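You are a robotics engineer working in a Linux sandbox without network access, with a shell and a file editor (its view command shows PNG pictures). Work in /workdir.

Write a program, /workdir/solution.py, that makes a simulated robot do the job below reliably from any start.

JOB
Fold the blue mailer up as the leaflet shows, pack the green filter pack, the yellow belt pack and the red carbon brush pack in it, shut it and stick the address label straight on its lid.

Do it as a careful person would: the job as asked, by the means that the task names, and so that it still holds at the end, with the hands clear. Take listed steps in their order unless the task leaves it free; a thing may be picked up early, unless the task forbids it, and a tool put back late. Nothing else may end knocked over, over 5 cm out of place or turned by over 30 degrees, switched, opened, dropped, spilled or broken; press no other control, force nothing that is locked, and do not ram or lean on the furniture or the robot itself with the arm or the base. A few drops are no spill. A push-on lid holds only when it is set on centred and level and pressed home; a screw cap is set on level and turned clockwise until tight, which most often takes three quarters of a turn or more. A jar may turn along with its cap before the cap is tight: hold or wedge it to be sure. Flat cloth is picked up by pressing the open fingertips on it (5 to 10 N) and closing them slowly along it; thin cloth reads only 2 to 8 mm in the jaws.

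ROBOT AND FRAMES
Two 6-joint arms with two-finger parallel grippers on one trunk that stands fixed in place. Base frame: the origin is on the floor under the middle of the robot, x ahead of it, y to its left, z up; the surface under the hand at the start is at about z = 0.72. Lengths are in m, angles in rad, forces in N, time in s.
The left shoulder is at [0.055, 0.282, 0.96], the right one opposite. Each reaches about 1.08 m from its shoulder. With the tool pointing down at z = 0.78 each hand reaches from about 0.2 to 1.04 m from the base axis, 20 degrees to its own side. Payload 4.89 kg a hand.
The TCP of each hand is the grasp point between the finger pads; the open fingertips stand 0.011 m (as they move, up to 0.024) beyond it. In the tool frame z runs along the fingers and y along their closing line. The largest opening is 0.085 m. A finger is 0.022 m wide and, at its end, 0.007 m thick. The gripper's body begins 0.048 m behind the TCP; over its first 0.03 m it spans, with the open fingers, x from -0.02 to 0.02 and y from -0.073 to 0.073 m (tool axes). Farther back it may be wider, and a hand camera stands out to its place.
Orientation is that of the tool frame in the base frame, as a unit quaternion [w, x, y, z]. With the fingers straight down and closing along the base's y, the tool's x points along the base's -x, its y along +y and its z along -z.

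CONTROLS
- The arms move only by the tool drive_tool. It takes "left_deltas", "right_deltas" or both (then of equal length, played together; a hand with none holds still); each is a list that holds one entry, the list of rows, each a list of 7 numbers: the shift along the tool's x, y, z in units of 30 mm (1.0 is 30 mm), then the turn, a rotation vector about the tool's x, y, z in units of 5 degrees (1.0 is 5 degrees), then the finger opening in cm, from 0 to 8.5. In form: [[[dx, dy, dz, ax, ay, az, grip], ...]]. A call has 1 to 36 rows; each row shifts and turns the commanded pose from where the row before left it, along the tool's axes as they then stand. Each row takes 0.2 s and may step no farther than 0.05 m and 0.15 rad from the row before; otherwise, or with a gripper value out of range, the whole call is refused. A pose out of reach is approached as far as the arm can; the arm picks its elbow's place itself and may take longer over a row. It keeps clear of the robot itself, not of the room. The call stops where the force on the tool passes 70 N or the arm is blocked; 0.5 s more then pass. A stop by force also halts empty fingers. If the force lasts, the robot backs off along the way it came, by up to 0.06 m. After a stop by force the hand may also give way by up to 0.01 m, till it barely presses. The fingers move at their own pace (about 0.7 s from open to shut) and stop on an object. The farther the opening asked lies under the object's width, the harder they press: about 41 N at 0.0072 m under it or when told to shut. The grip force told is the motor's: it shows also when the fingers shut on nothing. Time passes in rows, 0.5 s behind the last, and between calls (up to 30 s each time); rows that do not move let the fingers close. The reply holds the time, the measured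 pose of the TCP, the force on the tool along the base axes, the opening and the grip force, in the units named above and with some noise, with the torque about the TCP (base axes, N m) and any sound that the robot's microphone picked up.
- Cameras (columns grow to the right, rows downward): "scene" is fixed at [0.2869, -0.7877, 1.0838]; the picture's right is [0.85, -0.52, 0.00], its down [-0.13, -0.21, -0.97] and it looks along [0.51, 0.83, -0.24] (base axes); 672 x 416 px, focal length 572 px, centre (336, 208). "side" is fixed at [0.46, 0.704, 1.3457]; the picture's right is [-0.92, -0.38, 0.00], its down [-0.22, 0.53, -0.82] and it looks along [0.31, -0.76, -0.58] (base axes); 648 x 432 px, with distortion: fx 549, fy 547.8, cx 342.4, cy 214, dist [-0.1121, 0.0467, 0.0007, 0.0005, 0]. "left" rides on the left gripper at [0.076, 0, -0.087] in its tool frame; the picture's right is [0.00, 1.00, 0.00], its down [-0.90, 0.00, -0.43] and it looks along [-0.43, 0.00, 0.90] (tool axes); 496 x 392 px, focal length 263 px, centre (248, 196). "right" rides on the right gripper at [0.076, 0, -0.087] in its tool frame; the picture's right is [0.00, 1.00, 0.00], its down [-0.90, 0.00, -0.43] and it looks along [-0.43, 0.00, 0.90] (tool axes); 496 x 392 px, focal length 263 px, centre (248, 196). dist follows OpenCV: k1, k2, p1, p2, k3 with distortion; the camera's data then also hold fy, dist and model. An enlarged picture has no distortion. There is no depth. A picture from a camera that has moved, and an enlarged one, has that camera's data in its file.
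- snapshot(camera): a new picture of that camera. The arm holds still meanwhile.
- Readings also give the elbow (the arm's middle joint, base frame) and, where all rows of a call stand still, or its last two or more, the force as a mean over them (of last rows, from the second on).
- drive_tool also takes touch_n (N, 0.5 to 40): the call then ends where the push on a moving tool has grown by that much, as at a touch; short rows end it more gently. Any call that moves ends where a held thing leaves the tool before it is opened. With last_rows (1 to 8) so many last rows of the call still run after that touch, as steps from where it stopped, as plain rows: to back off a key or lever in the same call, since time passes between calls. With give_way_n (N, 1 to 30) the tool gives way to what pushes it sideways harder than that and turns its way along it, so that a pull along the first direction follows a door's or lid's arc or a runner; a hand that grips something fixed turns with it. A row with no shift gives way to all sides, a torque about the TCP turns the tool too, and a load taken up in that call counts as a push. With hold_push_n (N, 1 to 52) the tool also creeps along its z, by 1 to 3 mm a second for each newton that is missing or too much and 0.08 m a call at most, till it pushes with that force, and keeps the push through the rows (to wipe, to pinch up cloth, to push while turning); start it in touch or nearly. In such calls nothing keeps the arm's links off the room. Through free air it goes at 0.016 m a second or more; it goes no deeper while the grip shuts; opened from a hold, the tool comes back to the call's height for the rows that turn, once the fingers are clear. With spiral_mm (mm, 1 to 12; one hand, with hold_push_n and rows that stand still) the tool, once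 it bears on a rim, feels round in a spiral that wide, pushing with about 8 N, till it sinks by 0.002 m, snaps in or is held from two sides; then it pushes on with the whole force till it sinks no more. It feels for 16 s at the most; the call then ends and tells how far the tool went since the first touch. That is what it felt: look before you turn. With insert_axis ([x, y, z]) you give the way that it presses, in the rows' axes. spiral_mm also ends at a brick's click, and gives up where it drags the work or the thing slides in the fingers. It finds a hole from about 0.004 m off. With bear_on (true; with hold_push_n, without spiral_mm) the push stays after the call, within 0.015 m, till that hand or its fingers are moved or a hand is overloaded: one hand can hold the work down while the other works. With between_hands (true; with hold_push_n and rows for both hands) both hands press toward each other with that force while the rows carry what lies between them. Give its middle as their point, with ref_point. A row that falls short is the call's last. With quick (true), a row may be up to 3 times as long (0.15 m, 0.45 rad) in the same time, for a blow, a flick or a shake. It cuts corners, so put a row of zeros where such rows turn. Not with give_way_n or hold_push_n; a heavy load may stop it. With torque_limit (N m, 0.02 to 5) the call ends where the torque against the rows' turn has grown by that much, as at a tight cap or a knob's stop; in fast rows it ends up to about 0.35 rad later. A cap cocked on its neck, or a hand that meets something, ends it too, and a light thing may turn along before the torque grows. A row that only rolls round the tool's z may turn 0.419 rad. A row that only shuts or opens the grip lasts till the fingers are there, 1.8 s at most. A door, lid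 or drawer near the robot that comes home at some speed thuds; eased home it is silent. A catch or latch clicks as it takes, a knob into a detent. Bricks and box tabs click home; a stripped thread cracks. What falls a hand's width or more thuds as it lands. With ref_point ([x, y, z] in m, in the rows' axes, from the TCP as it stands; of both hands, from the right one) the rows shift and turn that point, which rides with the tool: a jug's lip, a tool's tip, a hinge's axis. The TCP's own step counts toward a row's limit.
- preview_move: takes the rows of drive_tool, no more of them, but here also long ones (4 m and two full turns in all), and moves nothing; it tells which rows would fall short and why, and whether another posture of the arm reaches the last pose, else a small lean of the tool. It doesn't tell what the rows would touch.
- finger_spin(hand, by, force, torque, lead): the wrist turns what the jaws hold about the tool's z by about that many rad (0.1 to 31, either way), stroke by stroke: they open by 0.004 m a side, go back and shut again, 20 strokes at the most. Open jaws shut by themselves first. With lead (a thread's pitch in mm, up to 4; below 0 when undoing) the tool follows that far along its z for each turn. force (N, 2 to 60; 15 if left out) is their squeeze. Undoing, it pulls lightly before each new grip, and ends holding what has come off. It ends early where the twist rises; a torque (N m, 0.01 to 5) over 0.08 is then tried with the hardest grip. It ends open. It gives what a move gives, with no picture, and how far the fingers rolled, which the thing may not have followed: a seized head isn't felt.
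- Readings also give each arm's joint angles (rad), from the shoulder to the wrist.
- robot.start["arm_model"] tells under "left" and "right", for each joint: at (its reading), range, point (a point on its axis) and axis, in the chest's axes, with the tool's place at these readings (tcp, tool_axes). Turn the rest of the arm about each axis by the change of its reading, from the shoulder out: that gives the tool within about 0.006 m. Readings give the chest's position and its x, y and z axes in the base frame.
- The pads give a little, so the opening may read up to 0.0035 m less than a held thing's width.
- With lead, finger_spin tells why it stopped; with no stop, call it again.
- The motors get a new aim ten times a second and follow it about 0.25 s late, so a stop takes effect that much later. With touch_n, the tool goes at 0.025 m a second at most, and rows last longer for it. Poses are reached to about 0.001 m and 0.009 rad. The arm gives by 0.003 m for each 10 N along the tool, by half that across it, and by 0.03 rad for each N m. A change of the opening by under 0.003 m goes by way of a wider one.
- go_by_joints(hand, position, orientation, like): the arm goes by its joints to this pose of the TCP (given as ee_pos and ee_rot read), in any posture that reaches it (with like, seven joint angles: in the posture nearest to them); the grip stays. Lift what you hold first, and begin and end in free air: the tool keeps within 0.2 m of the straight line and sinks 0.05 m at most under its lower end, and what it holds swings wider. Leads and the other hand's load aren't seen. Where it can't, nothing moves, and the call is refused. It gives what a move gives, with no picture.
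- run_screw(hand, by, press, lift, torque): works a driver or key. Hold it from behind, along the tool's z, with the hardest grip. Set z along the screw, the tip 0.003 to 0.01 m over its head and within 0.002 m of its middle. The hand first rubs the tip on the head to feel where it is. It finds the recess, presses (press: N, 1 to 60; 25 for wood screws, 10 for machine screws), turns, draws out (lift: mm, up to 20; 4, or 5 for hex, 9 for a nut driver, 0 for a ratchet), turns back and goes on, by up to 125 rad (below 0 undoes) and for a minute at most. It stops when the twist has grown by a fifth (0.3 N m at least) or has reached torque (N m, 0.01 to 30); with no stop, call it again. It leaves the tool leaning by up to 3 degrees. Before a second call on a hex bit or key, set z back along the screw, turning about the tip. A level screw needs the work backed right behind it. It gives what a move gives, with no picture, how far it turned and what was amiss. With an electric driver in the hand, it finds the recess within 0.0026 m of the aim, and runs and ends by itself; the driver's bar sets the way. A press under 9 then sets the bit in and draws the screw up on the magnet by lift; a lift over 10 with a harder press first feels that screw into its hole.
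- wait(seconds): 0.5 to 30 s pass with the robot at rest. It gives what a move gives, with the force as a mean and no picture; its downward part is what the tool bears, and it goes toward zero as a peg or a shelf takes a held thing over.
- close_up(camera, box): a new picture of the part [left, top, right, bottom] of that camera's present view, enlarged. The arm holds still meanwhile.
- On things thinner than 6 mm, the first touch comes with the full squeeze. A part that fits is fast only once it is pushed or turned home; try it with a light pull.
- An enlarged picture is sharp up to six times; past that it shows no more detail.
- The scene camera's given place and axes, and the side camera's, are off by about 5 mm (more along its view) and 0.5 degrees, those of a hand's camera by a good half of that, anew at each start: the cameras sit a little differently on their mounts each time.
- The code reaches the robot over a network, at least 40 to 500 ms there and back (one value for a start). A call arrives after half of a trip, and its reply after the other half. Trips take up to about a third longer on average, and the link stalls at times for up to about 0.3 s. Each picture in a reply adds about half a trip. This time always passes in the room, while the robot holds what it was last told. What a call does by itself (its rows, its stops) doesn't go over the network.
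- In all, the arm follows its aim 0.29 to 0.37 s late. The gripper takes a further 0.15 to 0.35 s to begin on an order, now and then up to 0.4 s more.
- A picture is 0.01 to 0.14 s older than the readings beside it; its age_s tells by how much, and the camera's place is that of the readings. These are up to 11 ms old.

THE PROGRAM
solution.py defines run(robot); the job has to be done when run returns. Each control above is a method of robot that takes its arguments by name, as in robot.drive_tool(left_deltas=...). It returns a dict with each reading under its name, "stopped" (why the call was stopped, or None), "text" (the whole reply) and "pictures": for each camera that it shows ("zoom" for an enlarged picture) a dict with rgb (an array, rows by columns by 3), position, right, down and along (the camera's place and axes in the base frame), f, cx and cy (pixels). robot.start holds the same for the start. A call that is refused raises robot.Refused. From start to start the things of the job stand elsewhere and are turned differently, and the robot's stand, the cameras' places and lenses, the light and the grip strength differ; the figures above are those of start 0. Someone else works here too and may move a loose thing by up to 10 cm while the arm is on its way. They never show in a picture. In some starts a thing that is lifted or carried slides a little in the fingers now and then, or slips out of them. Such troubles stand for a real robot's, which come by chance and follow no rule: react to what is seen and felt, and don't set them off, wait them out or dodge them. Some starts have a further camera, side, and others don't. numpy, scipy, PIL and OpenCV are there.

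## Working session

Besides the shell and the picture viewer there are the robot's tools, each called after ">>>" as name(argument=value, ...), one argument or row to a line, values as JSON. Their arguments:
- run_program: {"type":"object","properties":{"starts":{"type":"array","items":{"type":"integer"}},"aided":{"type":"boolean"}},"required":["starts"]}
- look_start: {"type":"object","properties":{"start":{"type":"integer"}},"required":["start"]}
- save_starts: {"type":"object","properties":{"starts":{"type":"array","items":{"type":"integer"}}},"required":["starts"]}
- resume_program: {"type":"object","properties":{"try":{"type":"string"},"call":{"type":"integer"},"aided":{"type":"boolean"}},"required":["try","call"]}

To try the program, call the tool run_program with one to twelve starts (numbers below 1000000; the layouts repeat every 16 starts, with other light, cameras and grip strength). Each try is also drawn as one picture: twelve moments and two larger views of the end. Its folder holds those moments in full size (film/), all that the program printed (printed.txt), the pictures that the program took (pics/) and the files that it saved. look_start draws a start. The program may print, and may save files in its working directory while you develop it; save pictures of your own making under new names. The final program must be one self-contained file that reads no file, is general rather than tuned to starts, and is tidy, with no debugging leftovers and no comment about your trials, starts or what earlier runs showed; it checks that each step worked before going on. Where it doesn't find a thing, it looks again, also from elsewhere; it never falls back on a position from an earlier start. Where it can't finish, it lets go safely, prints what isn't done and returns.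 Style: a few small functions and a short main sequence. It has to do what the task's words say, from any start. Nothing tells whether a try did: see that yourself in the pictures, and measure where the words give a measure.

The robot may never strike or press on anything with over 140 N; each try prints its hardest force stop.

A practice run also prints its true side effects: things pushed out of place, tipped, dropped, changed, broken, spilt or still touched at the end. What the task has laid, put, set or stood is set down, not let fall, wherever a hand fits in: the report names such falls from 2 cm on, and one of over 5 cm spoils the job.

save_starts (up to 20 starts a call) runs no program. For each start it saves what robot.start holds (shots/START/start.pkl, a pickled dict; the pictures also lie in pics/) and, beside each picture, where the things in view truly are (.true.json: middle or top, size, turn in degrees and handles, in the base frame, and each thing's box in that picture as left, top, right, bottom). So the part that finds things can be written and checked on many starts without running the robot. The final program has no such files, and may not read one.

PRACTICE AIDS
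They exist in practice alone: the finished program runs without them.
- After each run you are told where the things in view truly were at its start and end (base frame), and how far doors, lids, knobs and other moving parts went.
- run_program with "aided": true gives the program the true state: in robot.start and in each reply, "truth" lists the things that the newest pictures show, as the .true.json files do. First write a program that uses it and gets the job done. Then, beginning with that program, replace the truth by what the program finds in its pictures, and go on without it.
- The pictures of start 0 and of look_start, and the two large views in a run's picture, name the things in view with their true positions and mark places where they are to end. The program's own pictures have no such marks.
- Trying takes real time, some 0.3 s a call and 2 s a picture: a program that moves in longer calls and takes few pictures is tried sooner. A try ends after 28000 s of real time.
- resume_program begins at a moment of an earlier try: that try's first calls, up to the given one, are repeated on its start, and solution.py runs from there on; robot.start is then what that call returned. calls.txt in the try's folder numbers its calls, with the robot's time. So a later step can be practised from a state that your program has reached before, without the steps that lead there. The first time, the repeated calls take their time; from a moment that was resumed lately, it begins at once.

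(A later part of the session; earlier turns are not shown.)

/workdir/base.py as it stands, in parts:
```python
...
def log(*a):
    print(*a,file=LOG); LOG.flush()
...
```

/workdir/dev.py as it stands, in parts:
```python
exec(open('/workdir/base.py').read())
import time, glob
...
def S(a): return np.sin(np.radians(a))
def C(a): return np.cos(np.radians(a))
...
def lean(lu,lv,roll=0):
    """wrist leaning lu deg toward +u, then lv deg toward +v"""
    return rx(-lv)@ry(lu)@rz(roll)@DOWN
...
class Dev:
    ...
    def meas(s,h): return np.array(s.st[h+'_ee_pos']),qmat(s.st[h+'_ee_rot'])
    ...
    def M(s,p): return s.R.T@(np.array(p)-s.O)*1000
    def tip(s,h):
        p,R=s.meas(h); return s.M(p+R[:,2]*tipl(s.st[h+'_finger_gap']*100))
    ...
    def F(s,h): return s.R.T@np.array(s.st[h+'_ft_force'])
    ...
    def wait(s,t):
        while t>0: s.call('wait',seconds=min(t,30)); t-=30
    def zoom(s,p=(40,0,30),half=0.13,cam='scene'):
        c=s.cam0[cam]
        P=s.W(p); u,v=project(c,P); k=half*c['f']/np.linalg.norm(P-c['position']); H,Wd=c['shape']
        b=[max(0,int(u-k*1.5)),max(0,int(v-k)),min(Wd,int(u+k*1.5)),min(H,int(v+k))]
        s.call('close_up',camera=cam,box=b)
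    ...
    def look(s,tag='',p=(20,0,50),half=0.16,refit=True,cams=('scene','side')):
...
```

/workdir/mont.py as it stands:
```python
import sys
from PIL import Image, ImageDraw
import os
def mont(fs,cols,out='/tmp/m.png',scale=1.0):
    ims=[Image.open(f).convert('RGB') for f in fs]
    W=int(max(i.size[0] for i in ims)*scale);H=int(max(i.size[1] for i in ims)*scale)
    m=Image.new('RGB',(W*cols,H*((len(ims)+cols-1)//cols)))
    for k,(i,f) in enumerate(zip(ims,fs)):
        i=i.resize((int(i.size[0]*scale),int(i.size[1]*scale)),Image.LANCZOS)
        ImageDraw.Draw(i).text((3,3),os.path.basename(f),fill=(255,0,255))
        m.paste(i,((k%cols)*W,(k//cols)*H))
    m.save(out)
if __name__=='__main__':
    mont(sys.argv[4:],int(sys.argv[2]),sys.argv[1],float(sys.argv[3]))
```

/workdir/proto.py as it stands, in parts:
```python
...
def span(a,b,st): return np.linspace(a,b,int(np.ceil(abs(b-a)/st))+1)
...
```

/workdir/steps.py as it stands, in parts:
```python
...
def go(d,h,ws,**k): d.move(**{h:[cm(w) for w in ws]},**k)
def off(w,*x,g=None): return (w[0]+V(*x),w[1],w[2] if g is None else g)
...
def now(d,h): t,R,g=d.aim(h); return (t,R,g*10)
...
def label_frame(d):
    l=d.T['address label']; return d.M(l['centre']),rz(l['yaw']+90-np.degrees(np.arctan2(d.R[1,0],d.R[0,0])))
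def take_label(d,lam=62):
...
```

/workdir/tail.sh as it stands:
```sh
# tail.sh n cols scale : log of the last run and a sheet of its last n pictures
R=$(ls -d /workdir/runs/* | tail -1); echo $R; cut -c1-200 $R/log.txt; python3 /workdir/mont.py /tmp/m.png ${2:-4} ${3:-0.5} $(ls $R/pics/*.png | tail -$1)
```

View /tmp/m.png

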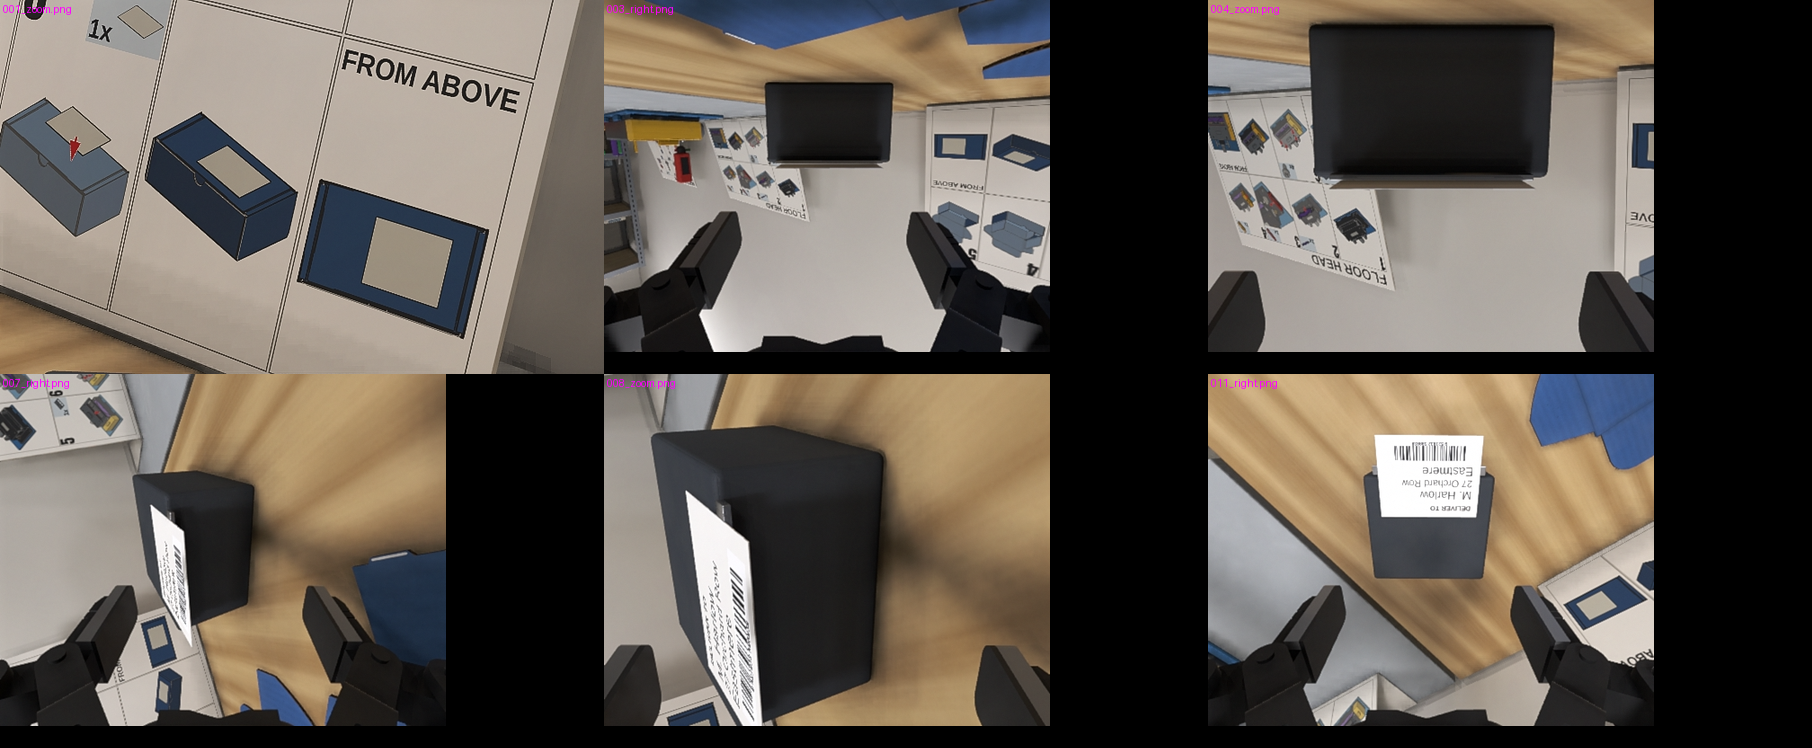

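```bash
cd /workdir; cat > solution.py <<'E'
import sys; sys.path.insert(0,'/workdir')
exec(open('/workdir/dev.py').read()); exec(open('/workdir/steps.py').read())
def run(robot):
    d=Dev(robot); h='right'
    for v0 in (34,-34,0):
        d.zoom(d.M(d.T['address label']['centre']),0.06); c,M=label_frame(d); c[2]=75.5; L=dict(p=c+V(0,0,15),half=0.06,refit=False,cams=('scene',))
        P=lambda u,v,z,lam,g=0:(c+M@V(u,v,z),M@lean(-lam,0,90),g)
        A=lambda th,r=11,g=0:P(-11.7-r*C(th),v0,r*S(th),90-th,g)
        def rep(tag):
            l=d.T['address label']; log(v0,tag,np.round(M.T@(d.tip(h)-c),1),np.round(M.T@d.F(h),1),np.round(d.st['right_finger_gap']*1000,1),'label',np.round(M.T@(d.M(l['centre'])-c)),l['tilt'],l['foot_top_z'],bool(d.st['stopped']))
        def pull(th,dirn,F=7,dwell=0):
            w=now(d,h); e=M@V(*dirn)/np.linalg.norm(dirn)
            go(d,h,[(*off(w,*(e*20)),0.001)],kw=dict(touch_n=F)); stopped=d.st['stopped']
            if dwell: d.wait(dwell)
            d.look(**L); rep((th,dirn))
            if not stopped: raise SystemExit
            go(d,h,[(*w,0.003)])
        go(d,h,[off(A(25,60,24),0,0,30),A(25,45,24)],pad=1); d.cmd[h]=d.meas(h)
        go(d,h,[(*A(25,11,24),0.01)],pad=1); go(d,h,[A(25,11,g) for g in (24,18,12,6,0)],pad=3); rep('pinched')
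        s=-np.sign(v0) or 1
        pull(25,(0,0,1),7,10 if v0==0 else 0); pull(25,(0,s,0)); pull(25,(0,0,-1))
        if v0==0: pull(25,(1,0,0))
        go(d,h,[A(t) for t in span(25,90,5)],pad=1); pull(90,(0,0,1),9); pull(90,(0,s,1),8)
        go(d,h,[A(t) for t in span(90,125,5)],pad=1); pull(125,(1,0,1),5)
        go(d,h,[A(t) for t in span(125,25,6)]+[A(25,11,g) for g in (8,16,24,24)]+[(*A(25,45,24),0.005)],tag='off'); d.look(**L); rep('free')
E
```

```text
(no output)
```

>>> run_program(
  starts=[7],
  aided=true,
)

```text
start 7: the program ran to its end; ended at 130 s after 82 calls; force stops 0; side effects: none; picture: runs/049_start7/film.png
truly, at the start (base frame, m): blue mailer middle [0.695, 0.059, 0.721], turned -80.0 degrees; green filter pack middle [0.721, 0.403, 0.729], turned 17.0 degrees; blue mailer inside top [0.699, 0.06, 0.723], turned -80.0 degrees; yellow belt pack middle [0.847, 0.412, 0.728], turned 10.0 degrees; red carbon brush pack middle [0.782, 0.307, 0.729], turned 155.0 degrees; address label middle [0.69, -0.246, 0.795], turned -77.0 degrees; blue mailer right front ear middle [0.633, -0.072, 0.721], turned to -0.0 degrees (shut 90.0, open 0.0); blue mailer left inner wall middle [0.661, 0.255, 0.721], turned to 0.0 degrees (shut 90.0, open 0.0); blue mailer front wall middle [0.612, 0.045, 0.721], turned to 0.0 degrees (shut 90.0, open 0.0); blue mailer right outer wall middle [0.717, -0.069, 0.721], turned to -0.0 degrees (shut 90.0, open 0.0); blue mailer left wall top middle [0.667, 0.222, 0.721], turned to 0.0 degrees (shut 90.0, open 0.0); blue mailer right wall top middle [0.723, -0.103, 0.721], turned to 0.0 degrees (shut 90.0, open 0.0); blue mailer right inner wall middle [0.729, -0.137, 0.721], turned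 to 0.0 degrees (shut 90.0, open 0.0); label feeder middle [0.737, -0.235, 0.757], turned -77.0 degrees; blue mailer left outer wall middle [0.673, 0.187, 0.721], turned to -0.0 degrees (shut 90.0, open 0.0); blue mailer left front ear middle [0.593, 0.162, 0.721], turned to -0.0 degrees (shut 90.0, open 0.0)
truly, at the end (base frame, m): blue mailer middle [0.695, 0.059, 0.721], turned -80.0 degrees; green filter pack middle [0.721, 0.403, 0.729], turned 17.0 degrees; blue mailer inside top [0.699, 0.06, 0.723], turned -80.0 degrees; yellow belt pack middle [0.847, 0.412, 0.728], turned 10.0 degrees; red carbon brush pack middle [0.782, 0.307, 0.729], turned 155.0 degrees; address label middle [0.687, -0.246, 0.796], turned -76.0 degrees; label feeder middle [0.733, -0.237, 0.757], turned -76.0 degrees; blue mailer right inner wall middle [0.729, -0.137, 0.721], turned to 0.0 degrees (shut 90.0, open 0.0); blue mailer right wall top middle [0.723, -0.103, 0.721], turned to 0.0 degrees (shut 90.0, open 0.0); blue mailer right front ear middle [0.633, -0.072, 0.721], turned to -0.0 degrees (shut 90.0, open 0.0); blue mailer right outer wall middle [0.717, -0.069, 0.721], turned to -0.0 degrees (shut 90.0, open 0.0); blue mailer right back ear middle [0.798, -0.043, 0.721], turned to 0.0 degrees (shut 90.0, open 0.0); blue mailer front wall middle [0.612, 0.045, 0.721], turned to 0.0 degrees (shut 90.0, open 0.0); blue mailer left inner wall middle [0.661, 0.255, 0.721], turned to 0.0 degrees (shut 90.0, open 0.0); blue mailer left wall top middle [0.667, 0.222, 0.721], turned to 0.0 degrees (shut 90.0, open 0.0); blue mailer right lid wing middle [0.88, -0.021, 0.721], turned to 0.0 degrees (shut 90.0, open 0.0)
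truly, parts that move: blue mailer right front ear turns from 90 (shut) to 0 (open) degrees: -0 at the start, -0 to -0 on the way, -0 at the end; blue mailer left inner wall turns from 90 (shut) to 0 (open) degrees: 0 at the start, 0 to 0 on the way, 0 at the end; blue mailer front wall turns from 90 (shut) to 0 (open) degrees: 0 at the start, 0 to 0 on the way, 0 at the end; blue mailer right outer wall turns from 90 (shut) to 0 (open) degrees: -0 at the start, -0 to -0 on the way, -0 at the end; blue mailer left wall top turns from 90 (shut) to 0 (open) degrees: 0 at the start, 0 to 0 on the way, 0 at the end; blue mailer right wall top turns from 90 (shut) to 0 (open) degrees: 0 at the start, 0 to 0 on the way, 0 at the end; blue mailer right inner wall turns from 90 (shut) to 0 (open) degrees: 0 at the start, 0 to 0 on the way, 0 at the end; blue mailer left outer wall turns from 90 (shut) to 0 (open) degrees: -0 at the start, -0 to -0 on the way, -0 at the end
```

```bash
cd /workdir && ./tail.sh 24 6 0.45 | grep -v -E "ANG|skip"
```

```text
/workdir/runs/049_start7
34 pinched [-21.8  33.8   5.5] [ 0.8  0.5 -0.7] 0.2 label [ 1. -0.  5.] 0 [0.795, 0.806] False
34 (25, (0, 0, 1)) [-21.9  33.7   5.9] [-1.2 -0.7  1.2] 0.2 label [ 1. -0.  6.] 0 [0.795, 0.806] True
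34 (25, (0, np.int64(-1), 0)) [-22.1  33.6   5.3] [-0.3 -1.4 -0.3] 0.2 label [ 1. -0.  5.] 0 [0.795, 0.806] True
34 (25, (0, 0, -1)) [-22.3  33.2   4.8] [ 0.3 -1.3  0.8] 0.2 label [ 1. -0.  5.] 0 [0.795, 0.805] True
34 (90, (0, 0, 1)) [-11.7  33.4  12.4] [ 0.8 -3.3 -0.1] 0.2 label [ 4. -1. 12.] 0 [0.795, 0.819] True
34 (90, (0, np.int64(-1), 1)) [-11.9  33.1  12.6] [-0.3 -0.2 -0.4] 0.2 label [ 3. -1. 12.] 0 [0.795, 0.819] True
34 (125, (1, 0, 1)) [-4.7 33.5 10.3] [-0.2 -4.8 -0.3] 0.2 label [ 3. -1. 10.] 0 [0.795, 0.815] True
#25 t=40.7 off R tip[-112.1 -267.4   93.5] F[1.1 0.3 0.4] g23.8
34 free [-53.2  35.3  18. ] [1.1 0.3 0.4] 23.8 label [ 0.  0. -0.] 0 [0.795, 0.796] False
-34 pinched [-21.6 -34.2   4.9] [-4.1  0.3  0.4] 0.3 label [0. 1. 6.] 0 [0.795, 0.806] False
-34 (25, (0, 0, 1)) [-21.2 -34.    6.4] [-2.3  0.5 -1.8] 0.3 label [0. 1. 7.] 0 [0.796, 0.808] True
-34 (25, (0, np.int64(1), 0)) [-22.5 -33.2   5.1] [-5.1  0.3 -1.5] 0.3 label [-1.  1.  5.] 0 [0.795, 0.806] True
-34 (25, (0, 0, -1)) [-21.6 -34.7   4.6] [-4.3  0.4  0.6] 0.3 label [0. 0. 5.] 0 [0.795, 0.806] True
-34 (90, (0, 0, 1)) [-10.6 -32.5  10.8] [ 0.6 -0.5 -0.8] 0.3 label [ 2.  5. 12.] 0 [0.795, 0.819] True
-34 (90, (0, np.int64(1), 1)) [-10.8 -32.4  10.9] [ 4.2 -0.2 -2.4] 0.3 label [ 2.  5. 12.] 0 [0.795, 0.819] True
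-34 (125, (1, 0, 1)) [ -6.4 -33.7   9. ] [ 0.8  4.4 -1.7] 0.3 label [-0.  3. 10.] 0 [0.795, 0.815] True
#51 t=78.2 off R tip[-108.7 -338.6   96. ] F[-0.7  0.1  0.2] g24.0
-34 free [-53.8 -36.   20.5] [-0.7  0.2  0.2] 24.0 label [-2.  0. -0.] 0 [0.795, 0.796] False
0 pinched [-21.2  -1.3   4.6] [-1.6  2.8  0.5] 0.3 label [0. 0. 5.] 0 [0.795, 0.806] False
0 (25, (0, 0, 1)) [-21.2  -1.5   5.5] [-2.3  0.4 -4.1] 0.3 label [ 1. -1.  6.] 0 [0.795, 0.807] False
0 (25, (0, 1, 0)) [-23.2   6.    4.7] [-2.4  2.  -0.8] 0.3 label [-2.  6.  5.] 0 [0.795, 0.806] True
0 (25, (0, 0, -1)) [-21.2   0.8   4.5] [-4.5 -1.2 -0.7] 0.3 label [0. 1. 5.] 0 [0.795, 0.805] True
0 (25, (1, 0, 0)) [-21.1   0.9   4.6] [-1.9  4.5 -0.1] 0.3 label [0. 1. 5.] 0 [0.795, 0.806] True
0 (90, (0, 0, 1)) [-12.3  -0.7  11.4] [-1.8  1.2 -2.4] 0.3 label [-0. -1. 12.] 0 [0.795, 0.819] True
0 (90, (0, 1, 1)) [-12.2   1.   11.4] [-4.9  4.2 -0.6] 0.4 label [-1.  1. 12.] 0 [0.795, 0.819] True
0 (125, (1, 0, 1)) [-5.9 -0.   9.7] [-1.3  2.8  0.6] 0.4 label [-1.  0. 10.] 0 [0.795, 0.815] True
#81 t=129.7 off R tip[-111.3 -304.2   94.3] F[ 0.7 -0.4  0.3] g23.8
0 free [-52.5  -1.   18.8] [ 0.7 -0.5  0.3] 23.8 label [-1.  0.  1.] 0 [0.795, 0.796] False
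```

View /tmp/m.png

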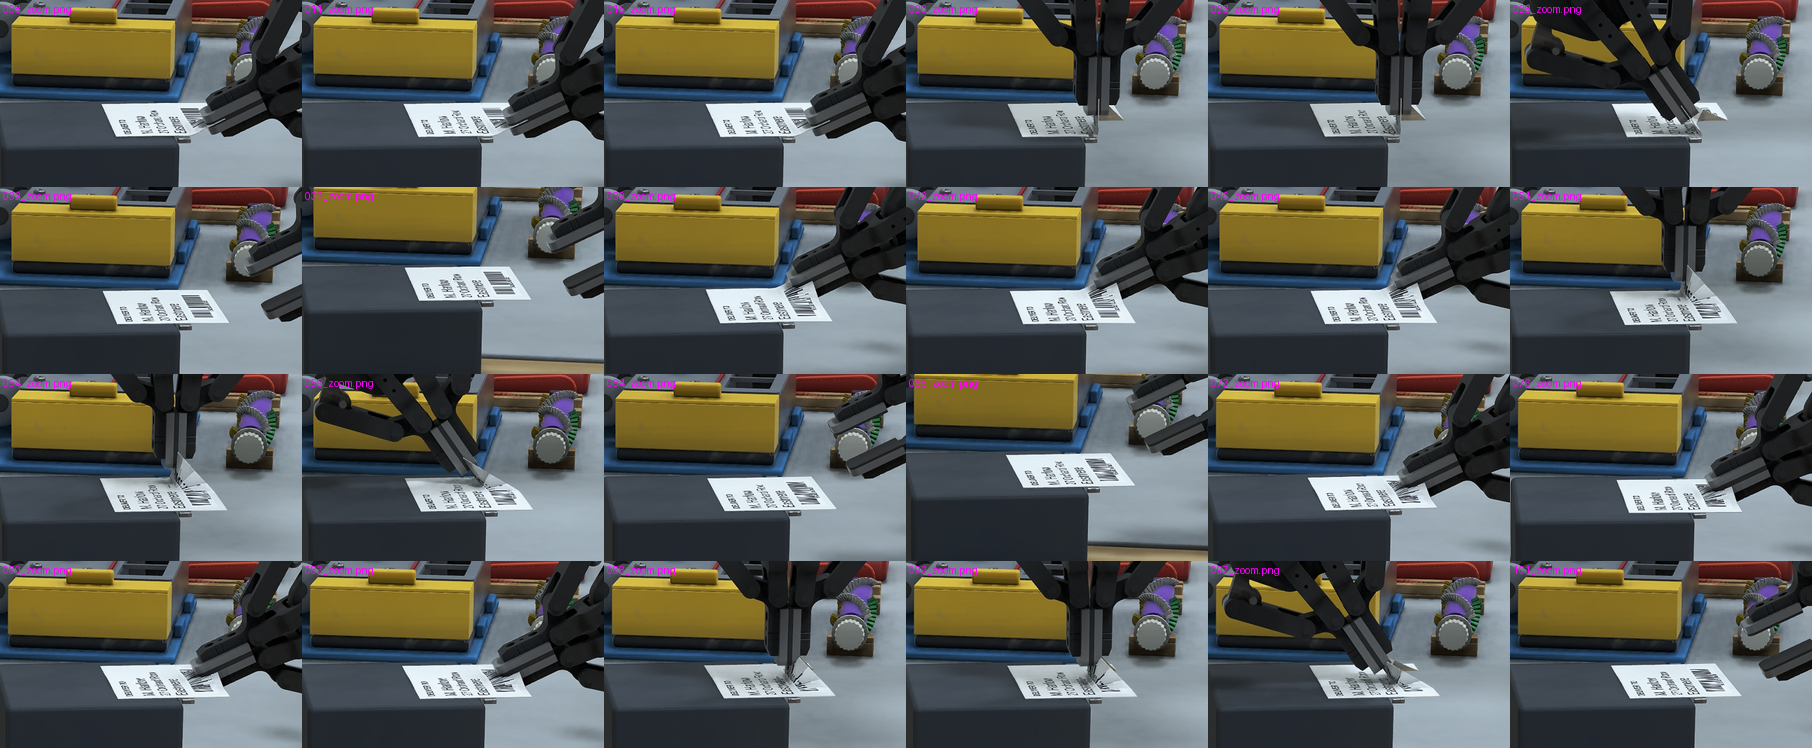

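```bash
cd /workdir; ls; ls runs | tail -5
```

```text
__pycache__
base.py
dev.py
geo.py
kin.py
last.sh
lay.py
mont.py
ortho0.png
paths.py
pics
proto.py
runs
sheet.sh
shots
solution.py
start0
steps.py
summ.py
t_ear.py
tail.sh
top.py
045_start0
046_start0
047_start7
048_start0
049_start7
```

```bash
cd /workdir; cat base.py dev.py; cat solution.py
```

```text
import numpy as np, cv2, json, pickle, os, sys
from scipy.spatial.transform import Rotation as Rot, Slerp
np.set_printoptions(precision=4, suppress=True, linewidth=160)
def qmat(q): return Rot.from_quat([q[1],q[2],q[3],q[0]]).as_matrix()
def matq(R):
    x,y,z,w=Rot.from_matrix(R).as_quat(); return [w,x,y,z]
def rz(d): return Rot.from_euler('z',d,degrees=True).as_matrix()
def ry(d): return Rot.from_euler('y',d,degrees=True).as_matrix()
def rx(d): return Rot.from_euler('x',d,degrees=True).as_matrix()
DOWN=np.diag([-1.,1.,-1.])
def rows_to(p,R,p2,R2,g,step=0.04,turn=0.13):
    rv=Rot.from_matrix(R.T@R2).as_rotvec()
    n=int(max(1,np.ceil(np.linalg.norm(p2-p)/step),np.ceil(np.linalg.norm(rv)/turn)))
    rows=[];Rc=R
    for i in range(n):
        d=Rc.T@(p2-p)/n
        rows.append([*(d/0.03),*(np.degrees(rv/n)/5),g])
        Rc=Rc@Rot.from_rotvec(rv/n).as_matrix()
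    return [[float(x) for x in r] for r in rows]
LOG=open('log.txt','w')
def log(*a):
    print(*a,file=LOG); LOG.flush()
def project(cam,P):
    d=np.asarray(P,float)-np.asarray(cam['position'])
    z=d@np.asarray(cam['along'])
    return np.stack([cam['cx']+cam['f']*(d@np.asarray(cam['right']))/z, cam['cy']+cam['f']*(d@np.asarray(cam['down']))/z],-1)
exec(open('/workdir/base.py').read())
import time, glob
T0=time.time()
HANDS=('left','right')
def S(a): return np.sin(np.radians(a))
def C(a): return np.cos(np.radians(a))
def tipl(g):  # fingertip beyond TCP at opening g (cm)
    return np.interp(g,[0,2,4,6,8.5],[0.0238,0.0238,0.0224,0.019,0.0107])
def tool(az,tilt,roll=0):
    """fingers down, wrist leaning `tilt` deg toward azimuth az; roll = turn about vertical before leaning (0: closes along v, camera to the front; 90: closes along u, camera to the right)"""
    ax=rz(az)@np.array([0,1.,0])
    return Rot.from_rotvec(ax*np.radians(tilt)).as_matrix()@rz(roll)@DOWN
def lean(lu,lv,roll=0):
    """wrist leaning lu deg toward +u, then lv deg toward +v"""
    return rx(-lv)@ry(lu)@rz(roll)@DOWN
def pad(Rm,g,edge,side):
    return np.array(edge,float)-Rm[:,1]*side*g*5
class Dev:
    KEEP=('st','T','g','cmd','O','R','cam0','mem')
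    def __init__(s,robot,src=None):
        s.r=robot; s.hist={}; s.mem={}
        if src:
            h=pickle.load(open(glob.glob(f'/workdir/runs/{src[0]:03d}*/state.pkl')[0],'rb'))
            s.__dict__.update(pickle.loads(h[src[1]])); s.n=src[1]; s.hist={k:v for k,v in h.items() if k<=s.n}; return
        s.n=0; s.st=robot.start; s.T={}; s.g={h:8.5 for h in HANDS}
        s.cmd={h:s.meas(h) for h in HANDS}
        s.cam0={k:{**{a:b for a,b in c.items() if a!='rgb'},'shape':c['rgb'].shape[:2]} for k,c in robot.start['pictures'].items()}
        s.upd(robot.start); s.fit()
    def save(s):
        s.hist[s.n]=pickle.dumps({k:getattr(s,k) for k in s.KEEP})
        pickle.dump(s.hist,open('state.pkl','wb'))
    def call(s,name,**k):
        s.upd(getattr(s.r,name)(**k)); s.n+=1; s.save()
    def upd(s,st):
        if 't' in st: s.st={k:v for k,v in st.items() if k not in('pictures','truth','arm_model')}
        s.pics=st['pictures']
        for t in st.get('truth') or []: s.T[t['name']]=t; t['t']=s.st['t']
    def meas(s,h): return np.array(s.st[h+'_ee_pos']),qmat(s.st[h+'_ee_rot'])
    def W(s,p): return s.O+s.R@(np.array(p,float)/1000)
    def M(s,p): return s.R.T@(np.array(p)-s.O)*1000
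    def tip(s,h):
        p,R=s.meas(h); return s.M(p+R[:,2]*tipl(s.st[h+'_finger_gap']*100))
    def aim(s,h):
        p,R=s.cmd[h]; return s.M(p+R[:,2]*tipl(s.g[h])),s.R.T@R,s.g[h]
    def F(s,h): return s.R.T@np.array(s.st[h+'_ft_force'])
    def rows(s,h,wps,step,turn):
        p,R=s.cmd[h]; g=s.g[h]; out=[]
        for w in wps:
            tip,Rm=w[0],w[1]; g=w[2] if len(w)>2 and w[2] is not None else g
            R2=s.R@Rm; p2=s.W(tip)-R2[:,2]*tipl(g)
            out+=rows_to(p,R,p2,R2,g,w[3] if len(w)>3 else step,turn); p,R=p2,R2
        return out,(p,R),g
    def move(s,step=0.04,turn=0.13,pad=0,tag='skip',kw={},again=True,**hands):
        rows={};end={}
        for h,w in hands.items():
            if isinstance(w,tuple): w=[w]
            rows[h],end[h],s.g[h]=s.rows(h,w,step,turn)
        n=max(len(r) for r in rows.values())+pad
        for h in rows: rows[h]+=[[0,0,0,0,0,0,s.g[h]]]*(n-len(rows[h]))
        for i in range(0,n,36):
            s.call('drive_tool',**{h+'_deltas':[r[i:i+36]] for h,r in rows.items()},**kw)
            if s.st['stopped']: break
        if s.st['stopped'] and 'left the tool' in s.st['text'] and again:
            if 'row 1 ' not in s.st['stopped']: log('   (held thing left)',s.st['stopped'][:40])
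            for h in rows: s.cmd[h]=s.meas(h)
            rest={}
            for h,w in hands.items():
                w=[w] if isinstance(w,tuple) else w
                k=int(s.st['stopped'].split('row ')[1].split()[0].strip(':,'))+i
                rest[h]=w[min(len(w)-1,int((k-1)*len(w)/max(1,n-pad))):]
            return s.move(step,turn,pad,tag,kw,False,**rest)
        for h in rows: s.cmd[h]=s.meas(h) if s.st['stopped'] else end[h]
        if s.st['stopped'] and 'passed its limit' in s.st['stopped']:
            for h in HANDS: s.cmd[h]=s.meas(h)
            s.save(); s.show(tag); raise RuntimeError('force')
        s.save(); s.show(tag,list(rows))
        if 'out of reach' in s.st['text']:
            log(s.st['text'][-600:])
            if max(np.linalg.norm(s.cmd[h][0]-s.meas(h)[0]) for h in rows)>0.03: raise RuntimeError('reach')
    def show(s,tag,hs=HANDS):
        extra=[l for l in s.st['text'].split('\n') if not l.startswith(('t:','left_','right_','chest','left joints','right joints','stops so far'))]
        if tag=='skip' and not extra: return
        log(f"#{s.n} t={s.st['t']} {tag}",*[f"{h[0].upper()} tip{np.round(s.tip(h),1)} F{np.round(s.F(h),1)} g{s.st[h+'_finger_gap']*1000:.1f}" for h in hs],*[e[:90] for e in extra])
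    def wait(s,t):
        while t>0: s.call('wait',seconds=min(t,30)); t-=30
    def zoom(s,p=(40,0,30),half=0.13,cam='scene'):
        c=s.cam0[cam]
        P=s.W(p); u,v=project(c,P); k=half*c['f']/np.linalg.norm(P-c['position']); H,Wd=c['shape']
        b=[max(0,int(u-k*1.5)),max(0,int(v-k)),min(Wd,int(u+k*1.5)),min(H,int(v+k))]
        s.call('close_up',camera=cam,box=b)
    def snap(s,cam): s.call('snapshot',camera=cam)
    def look(s,tag='',p=(20,0,50),half=0.16,refit=True,cams=('scene','side')):
        for c in cams: s.zoom(p,half,c) if c in('scene','side') else s.snap(c)
        m=s.T['blue mailer']; o=[]
        for n,t in s.T.items():
            if 'now' in t and s.st['t']-t['t']<0.01 and abs(t['now'])>2.5: o.append(''.join(w[0] for w in n.split()[2:]).upper().replace('LW','Wg' if 'wing' in n else 'LW')+f"={t['now']:.0f}")
        for k in ('back','front'):
            e=[t for n,t in s.T.items() if k+' ear' in n and s.st['t']-t['t']<0.01 and abs(t['now'])<3]
            if e and not any(x.startswith(k[0].upper()+'W') for x in o):
                c=s.M(e[0]['centre']); o.append(f"({k[0]}w~{np.degrees(np.arctan2(c[2]-1.5,c[0]*(1 if k=='back' else -1)-53.7)):.0f})")
        log(f'   #{s.n} ANG',tag,' '.join(sorted(o)),'| base',np.round(s.M(m['centre'])),m['yaw'],m['tilt'],f'real {time.time()-T0:.0f}')
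        if refit: s.fit(); s.save()
    def fit(s):
        m=s.T['blue mailer']; A=[(0,0)];B=[m['centre'][:2]]; ys=[m['yaw']+90]
        for n,t in s.T.items():
            if s.st['t']-t['t']>0.01: continue
            k=n[12:]; sg=1 if 'left' in k else -1
            if 'outer wall' in k:
                A.append((0,sg*.0985));B.append(t['pivot'][:2]); ys.append(np.degrees(np.arctan2(sg*t['axis'][1],sg*t['axis'][0])))
        s.R=rz(np.mean(ys)); s.O=np.r_[np.mean(np.array(B)-np.array(A)@s.R[:2,:2].T,0),0.72]
    def now(s,n): return s.T['blue mailer '+n]['now']
    def hold(s,h,uv,R,g,F=30,z=60):
        z0=3+11*abs(R[2,0])+(g*5+6)*abs(R[2,1])
        s.move(**{h:[((*uv,z0+z),R,g),((*uv,z0+6),R,g),((*uv,z0-F/2.1),R,g,0.003)]},pad=1,tag='hold')
    def rise(s,h,dz,**k):
        t,R,g=s.aim(h); s.move(**{h:(t+[0,0,dz],R)},**k)
import sys; sys.path.insert(0,'/workdir')
exec(open('/workdir/dev.py').read()); exec(open('/workdir/steps.py').read())
def run(robot):
    d=Dev(robot); h='right'
    for v0 in (34,-34,0):
        d.zoom(d.M(d.T['address label']['centre']),0.06); c,M=label_frame(d); c[2]=75.5; L=dict(p=c+V(0,0,15),half=0.06,refit=False,cams=('scene',))
        P=lambda u,v,z,lam,g=0:(c+M@V(u,v,z),M@lean(-lam,0,90),g)
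        A=lambda th,r=11,g=0:P(-11.7-r*C(th),v0,r*S(th),90-th,g)
        def rep(tag):
            l=d.T['address label']; log(v0,tag,np.round(M.T@(d.tip(h)-c),1),np.round(M.T@d.F(h),1),np.round(d.st['right_finger_gap']*1000,1),'label',np.round(M.T@(d.M(l['centre'])-c)),l['tilt'],l['foot_top_z'],bool(d.st['stopped']))
        def pull(th,dirn,F=7,dwell=0):
            w=now(d,h); e=M@V(*dirn)/np.linalg.norm(dirn)
            go(d,h,[(*off(w,*(e*20)),0.001)],kw=dict(touch_n=F)); stopped=d.st['stopped']
            if dwell: d.wait(dwell)
            d.look(**L); rep((th,dirn))
            if not stopped: raise SystemExit
            go(d,h,[(*w,0.003)])
        go(d,h,[off(A(25,60,24),0,0,30),A(25,45,24)],pad=1); d.cmd[h]=d.meas(h)
        go(d,h,[(*A(25,11,24),0.01)],pad=1); go(d,h,[A(25,11,g) for g in (24,18,12,6,0)],pad=3); rep('pinched')
        s=-np.sign(v0) or 1
        pull(25,(0,0,1),7,10 if v0==0 else 0); pull(25,(0,s,0)); pull(25,(0,0,-1))
        if v0==0: pull(25,(1,0,0))
        go(d,h,[A(t) for t in span(25,90,5)],pad=1); pull(90,(0,0,1),9); pull(90,(0,s,1),8)
        go(d,h,[A(t) for t in span(90,125,5)],pad=1); pull(125,(1,0,1),5)
        go(d,h,[A(t) for t in span(125,25,6)]+[A(25,11,g) for g in (8,16,24,24)]+[(*A(25,45,24),0.005)],tag='off'); d.look(**L); rep('free')
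```

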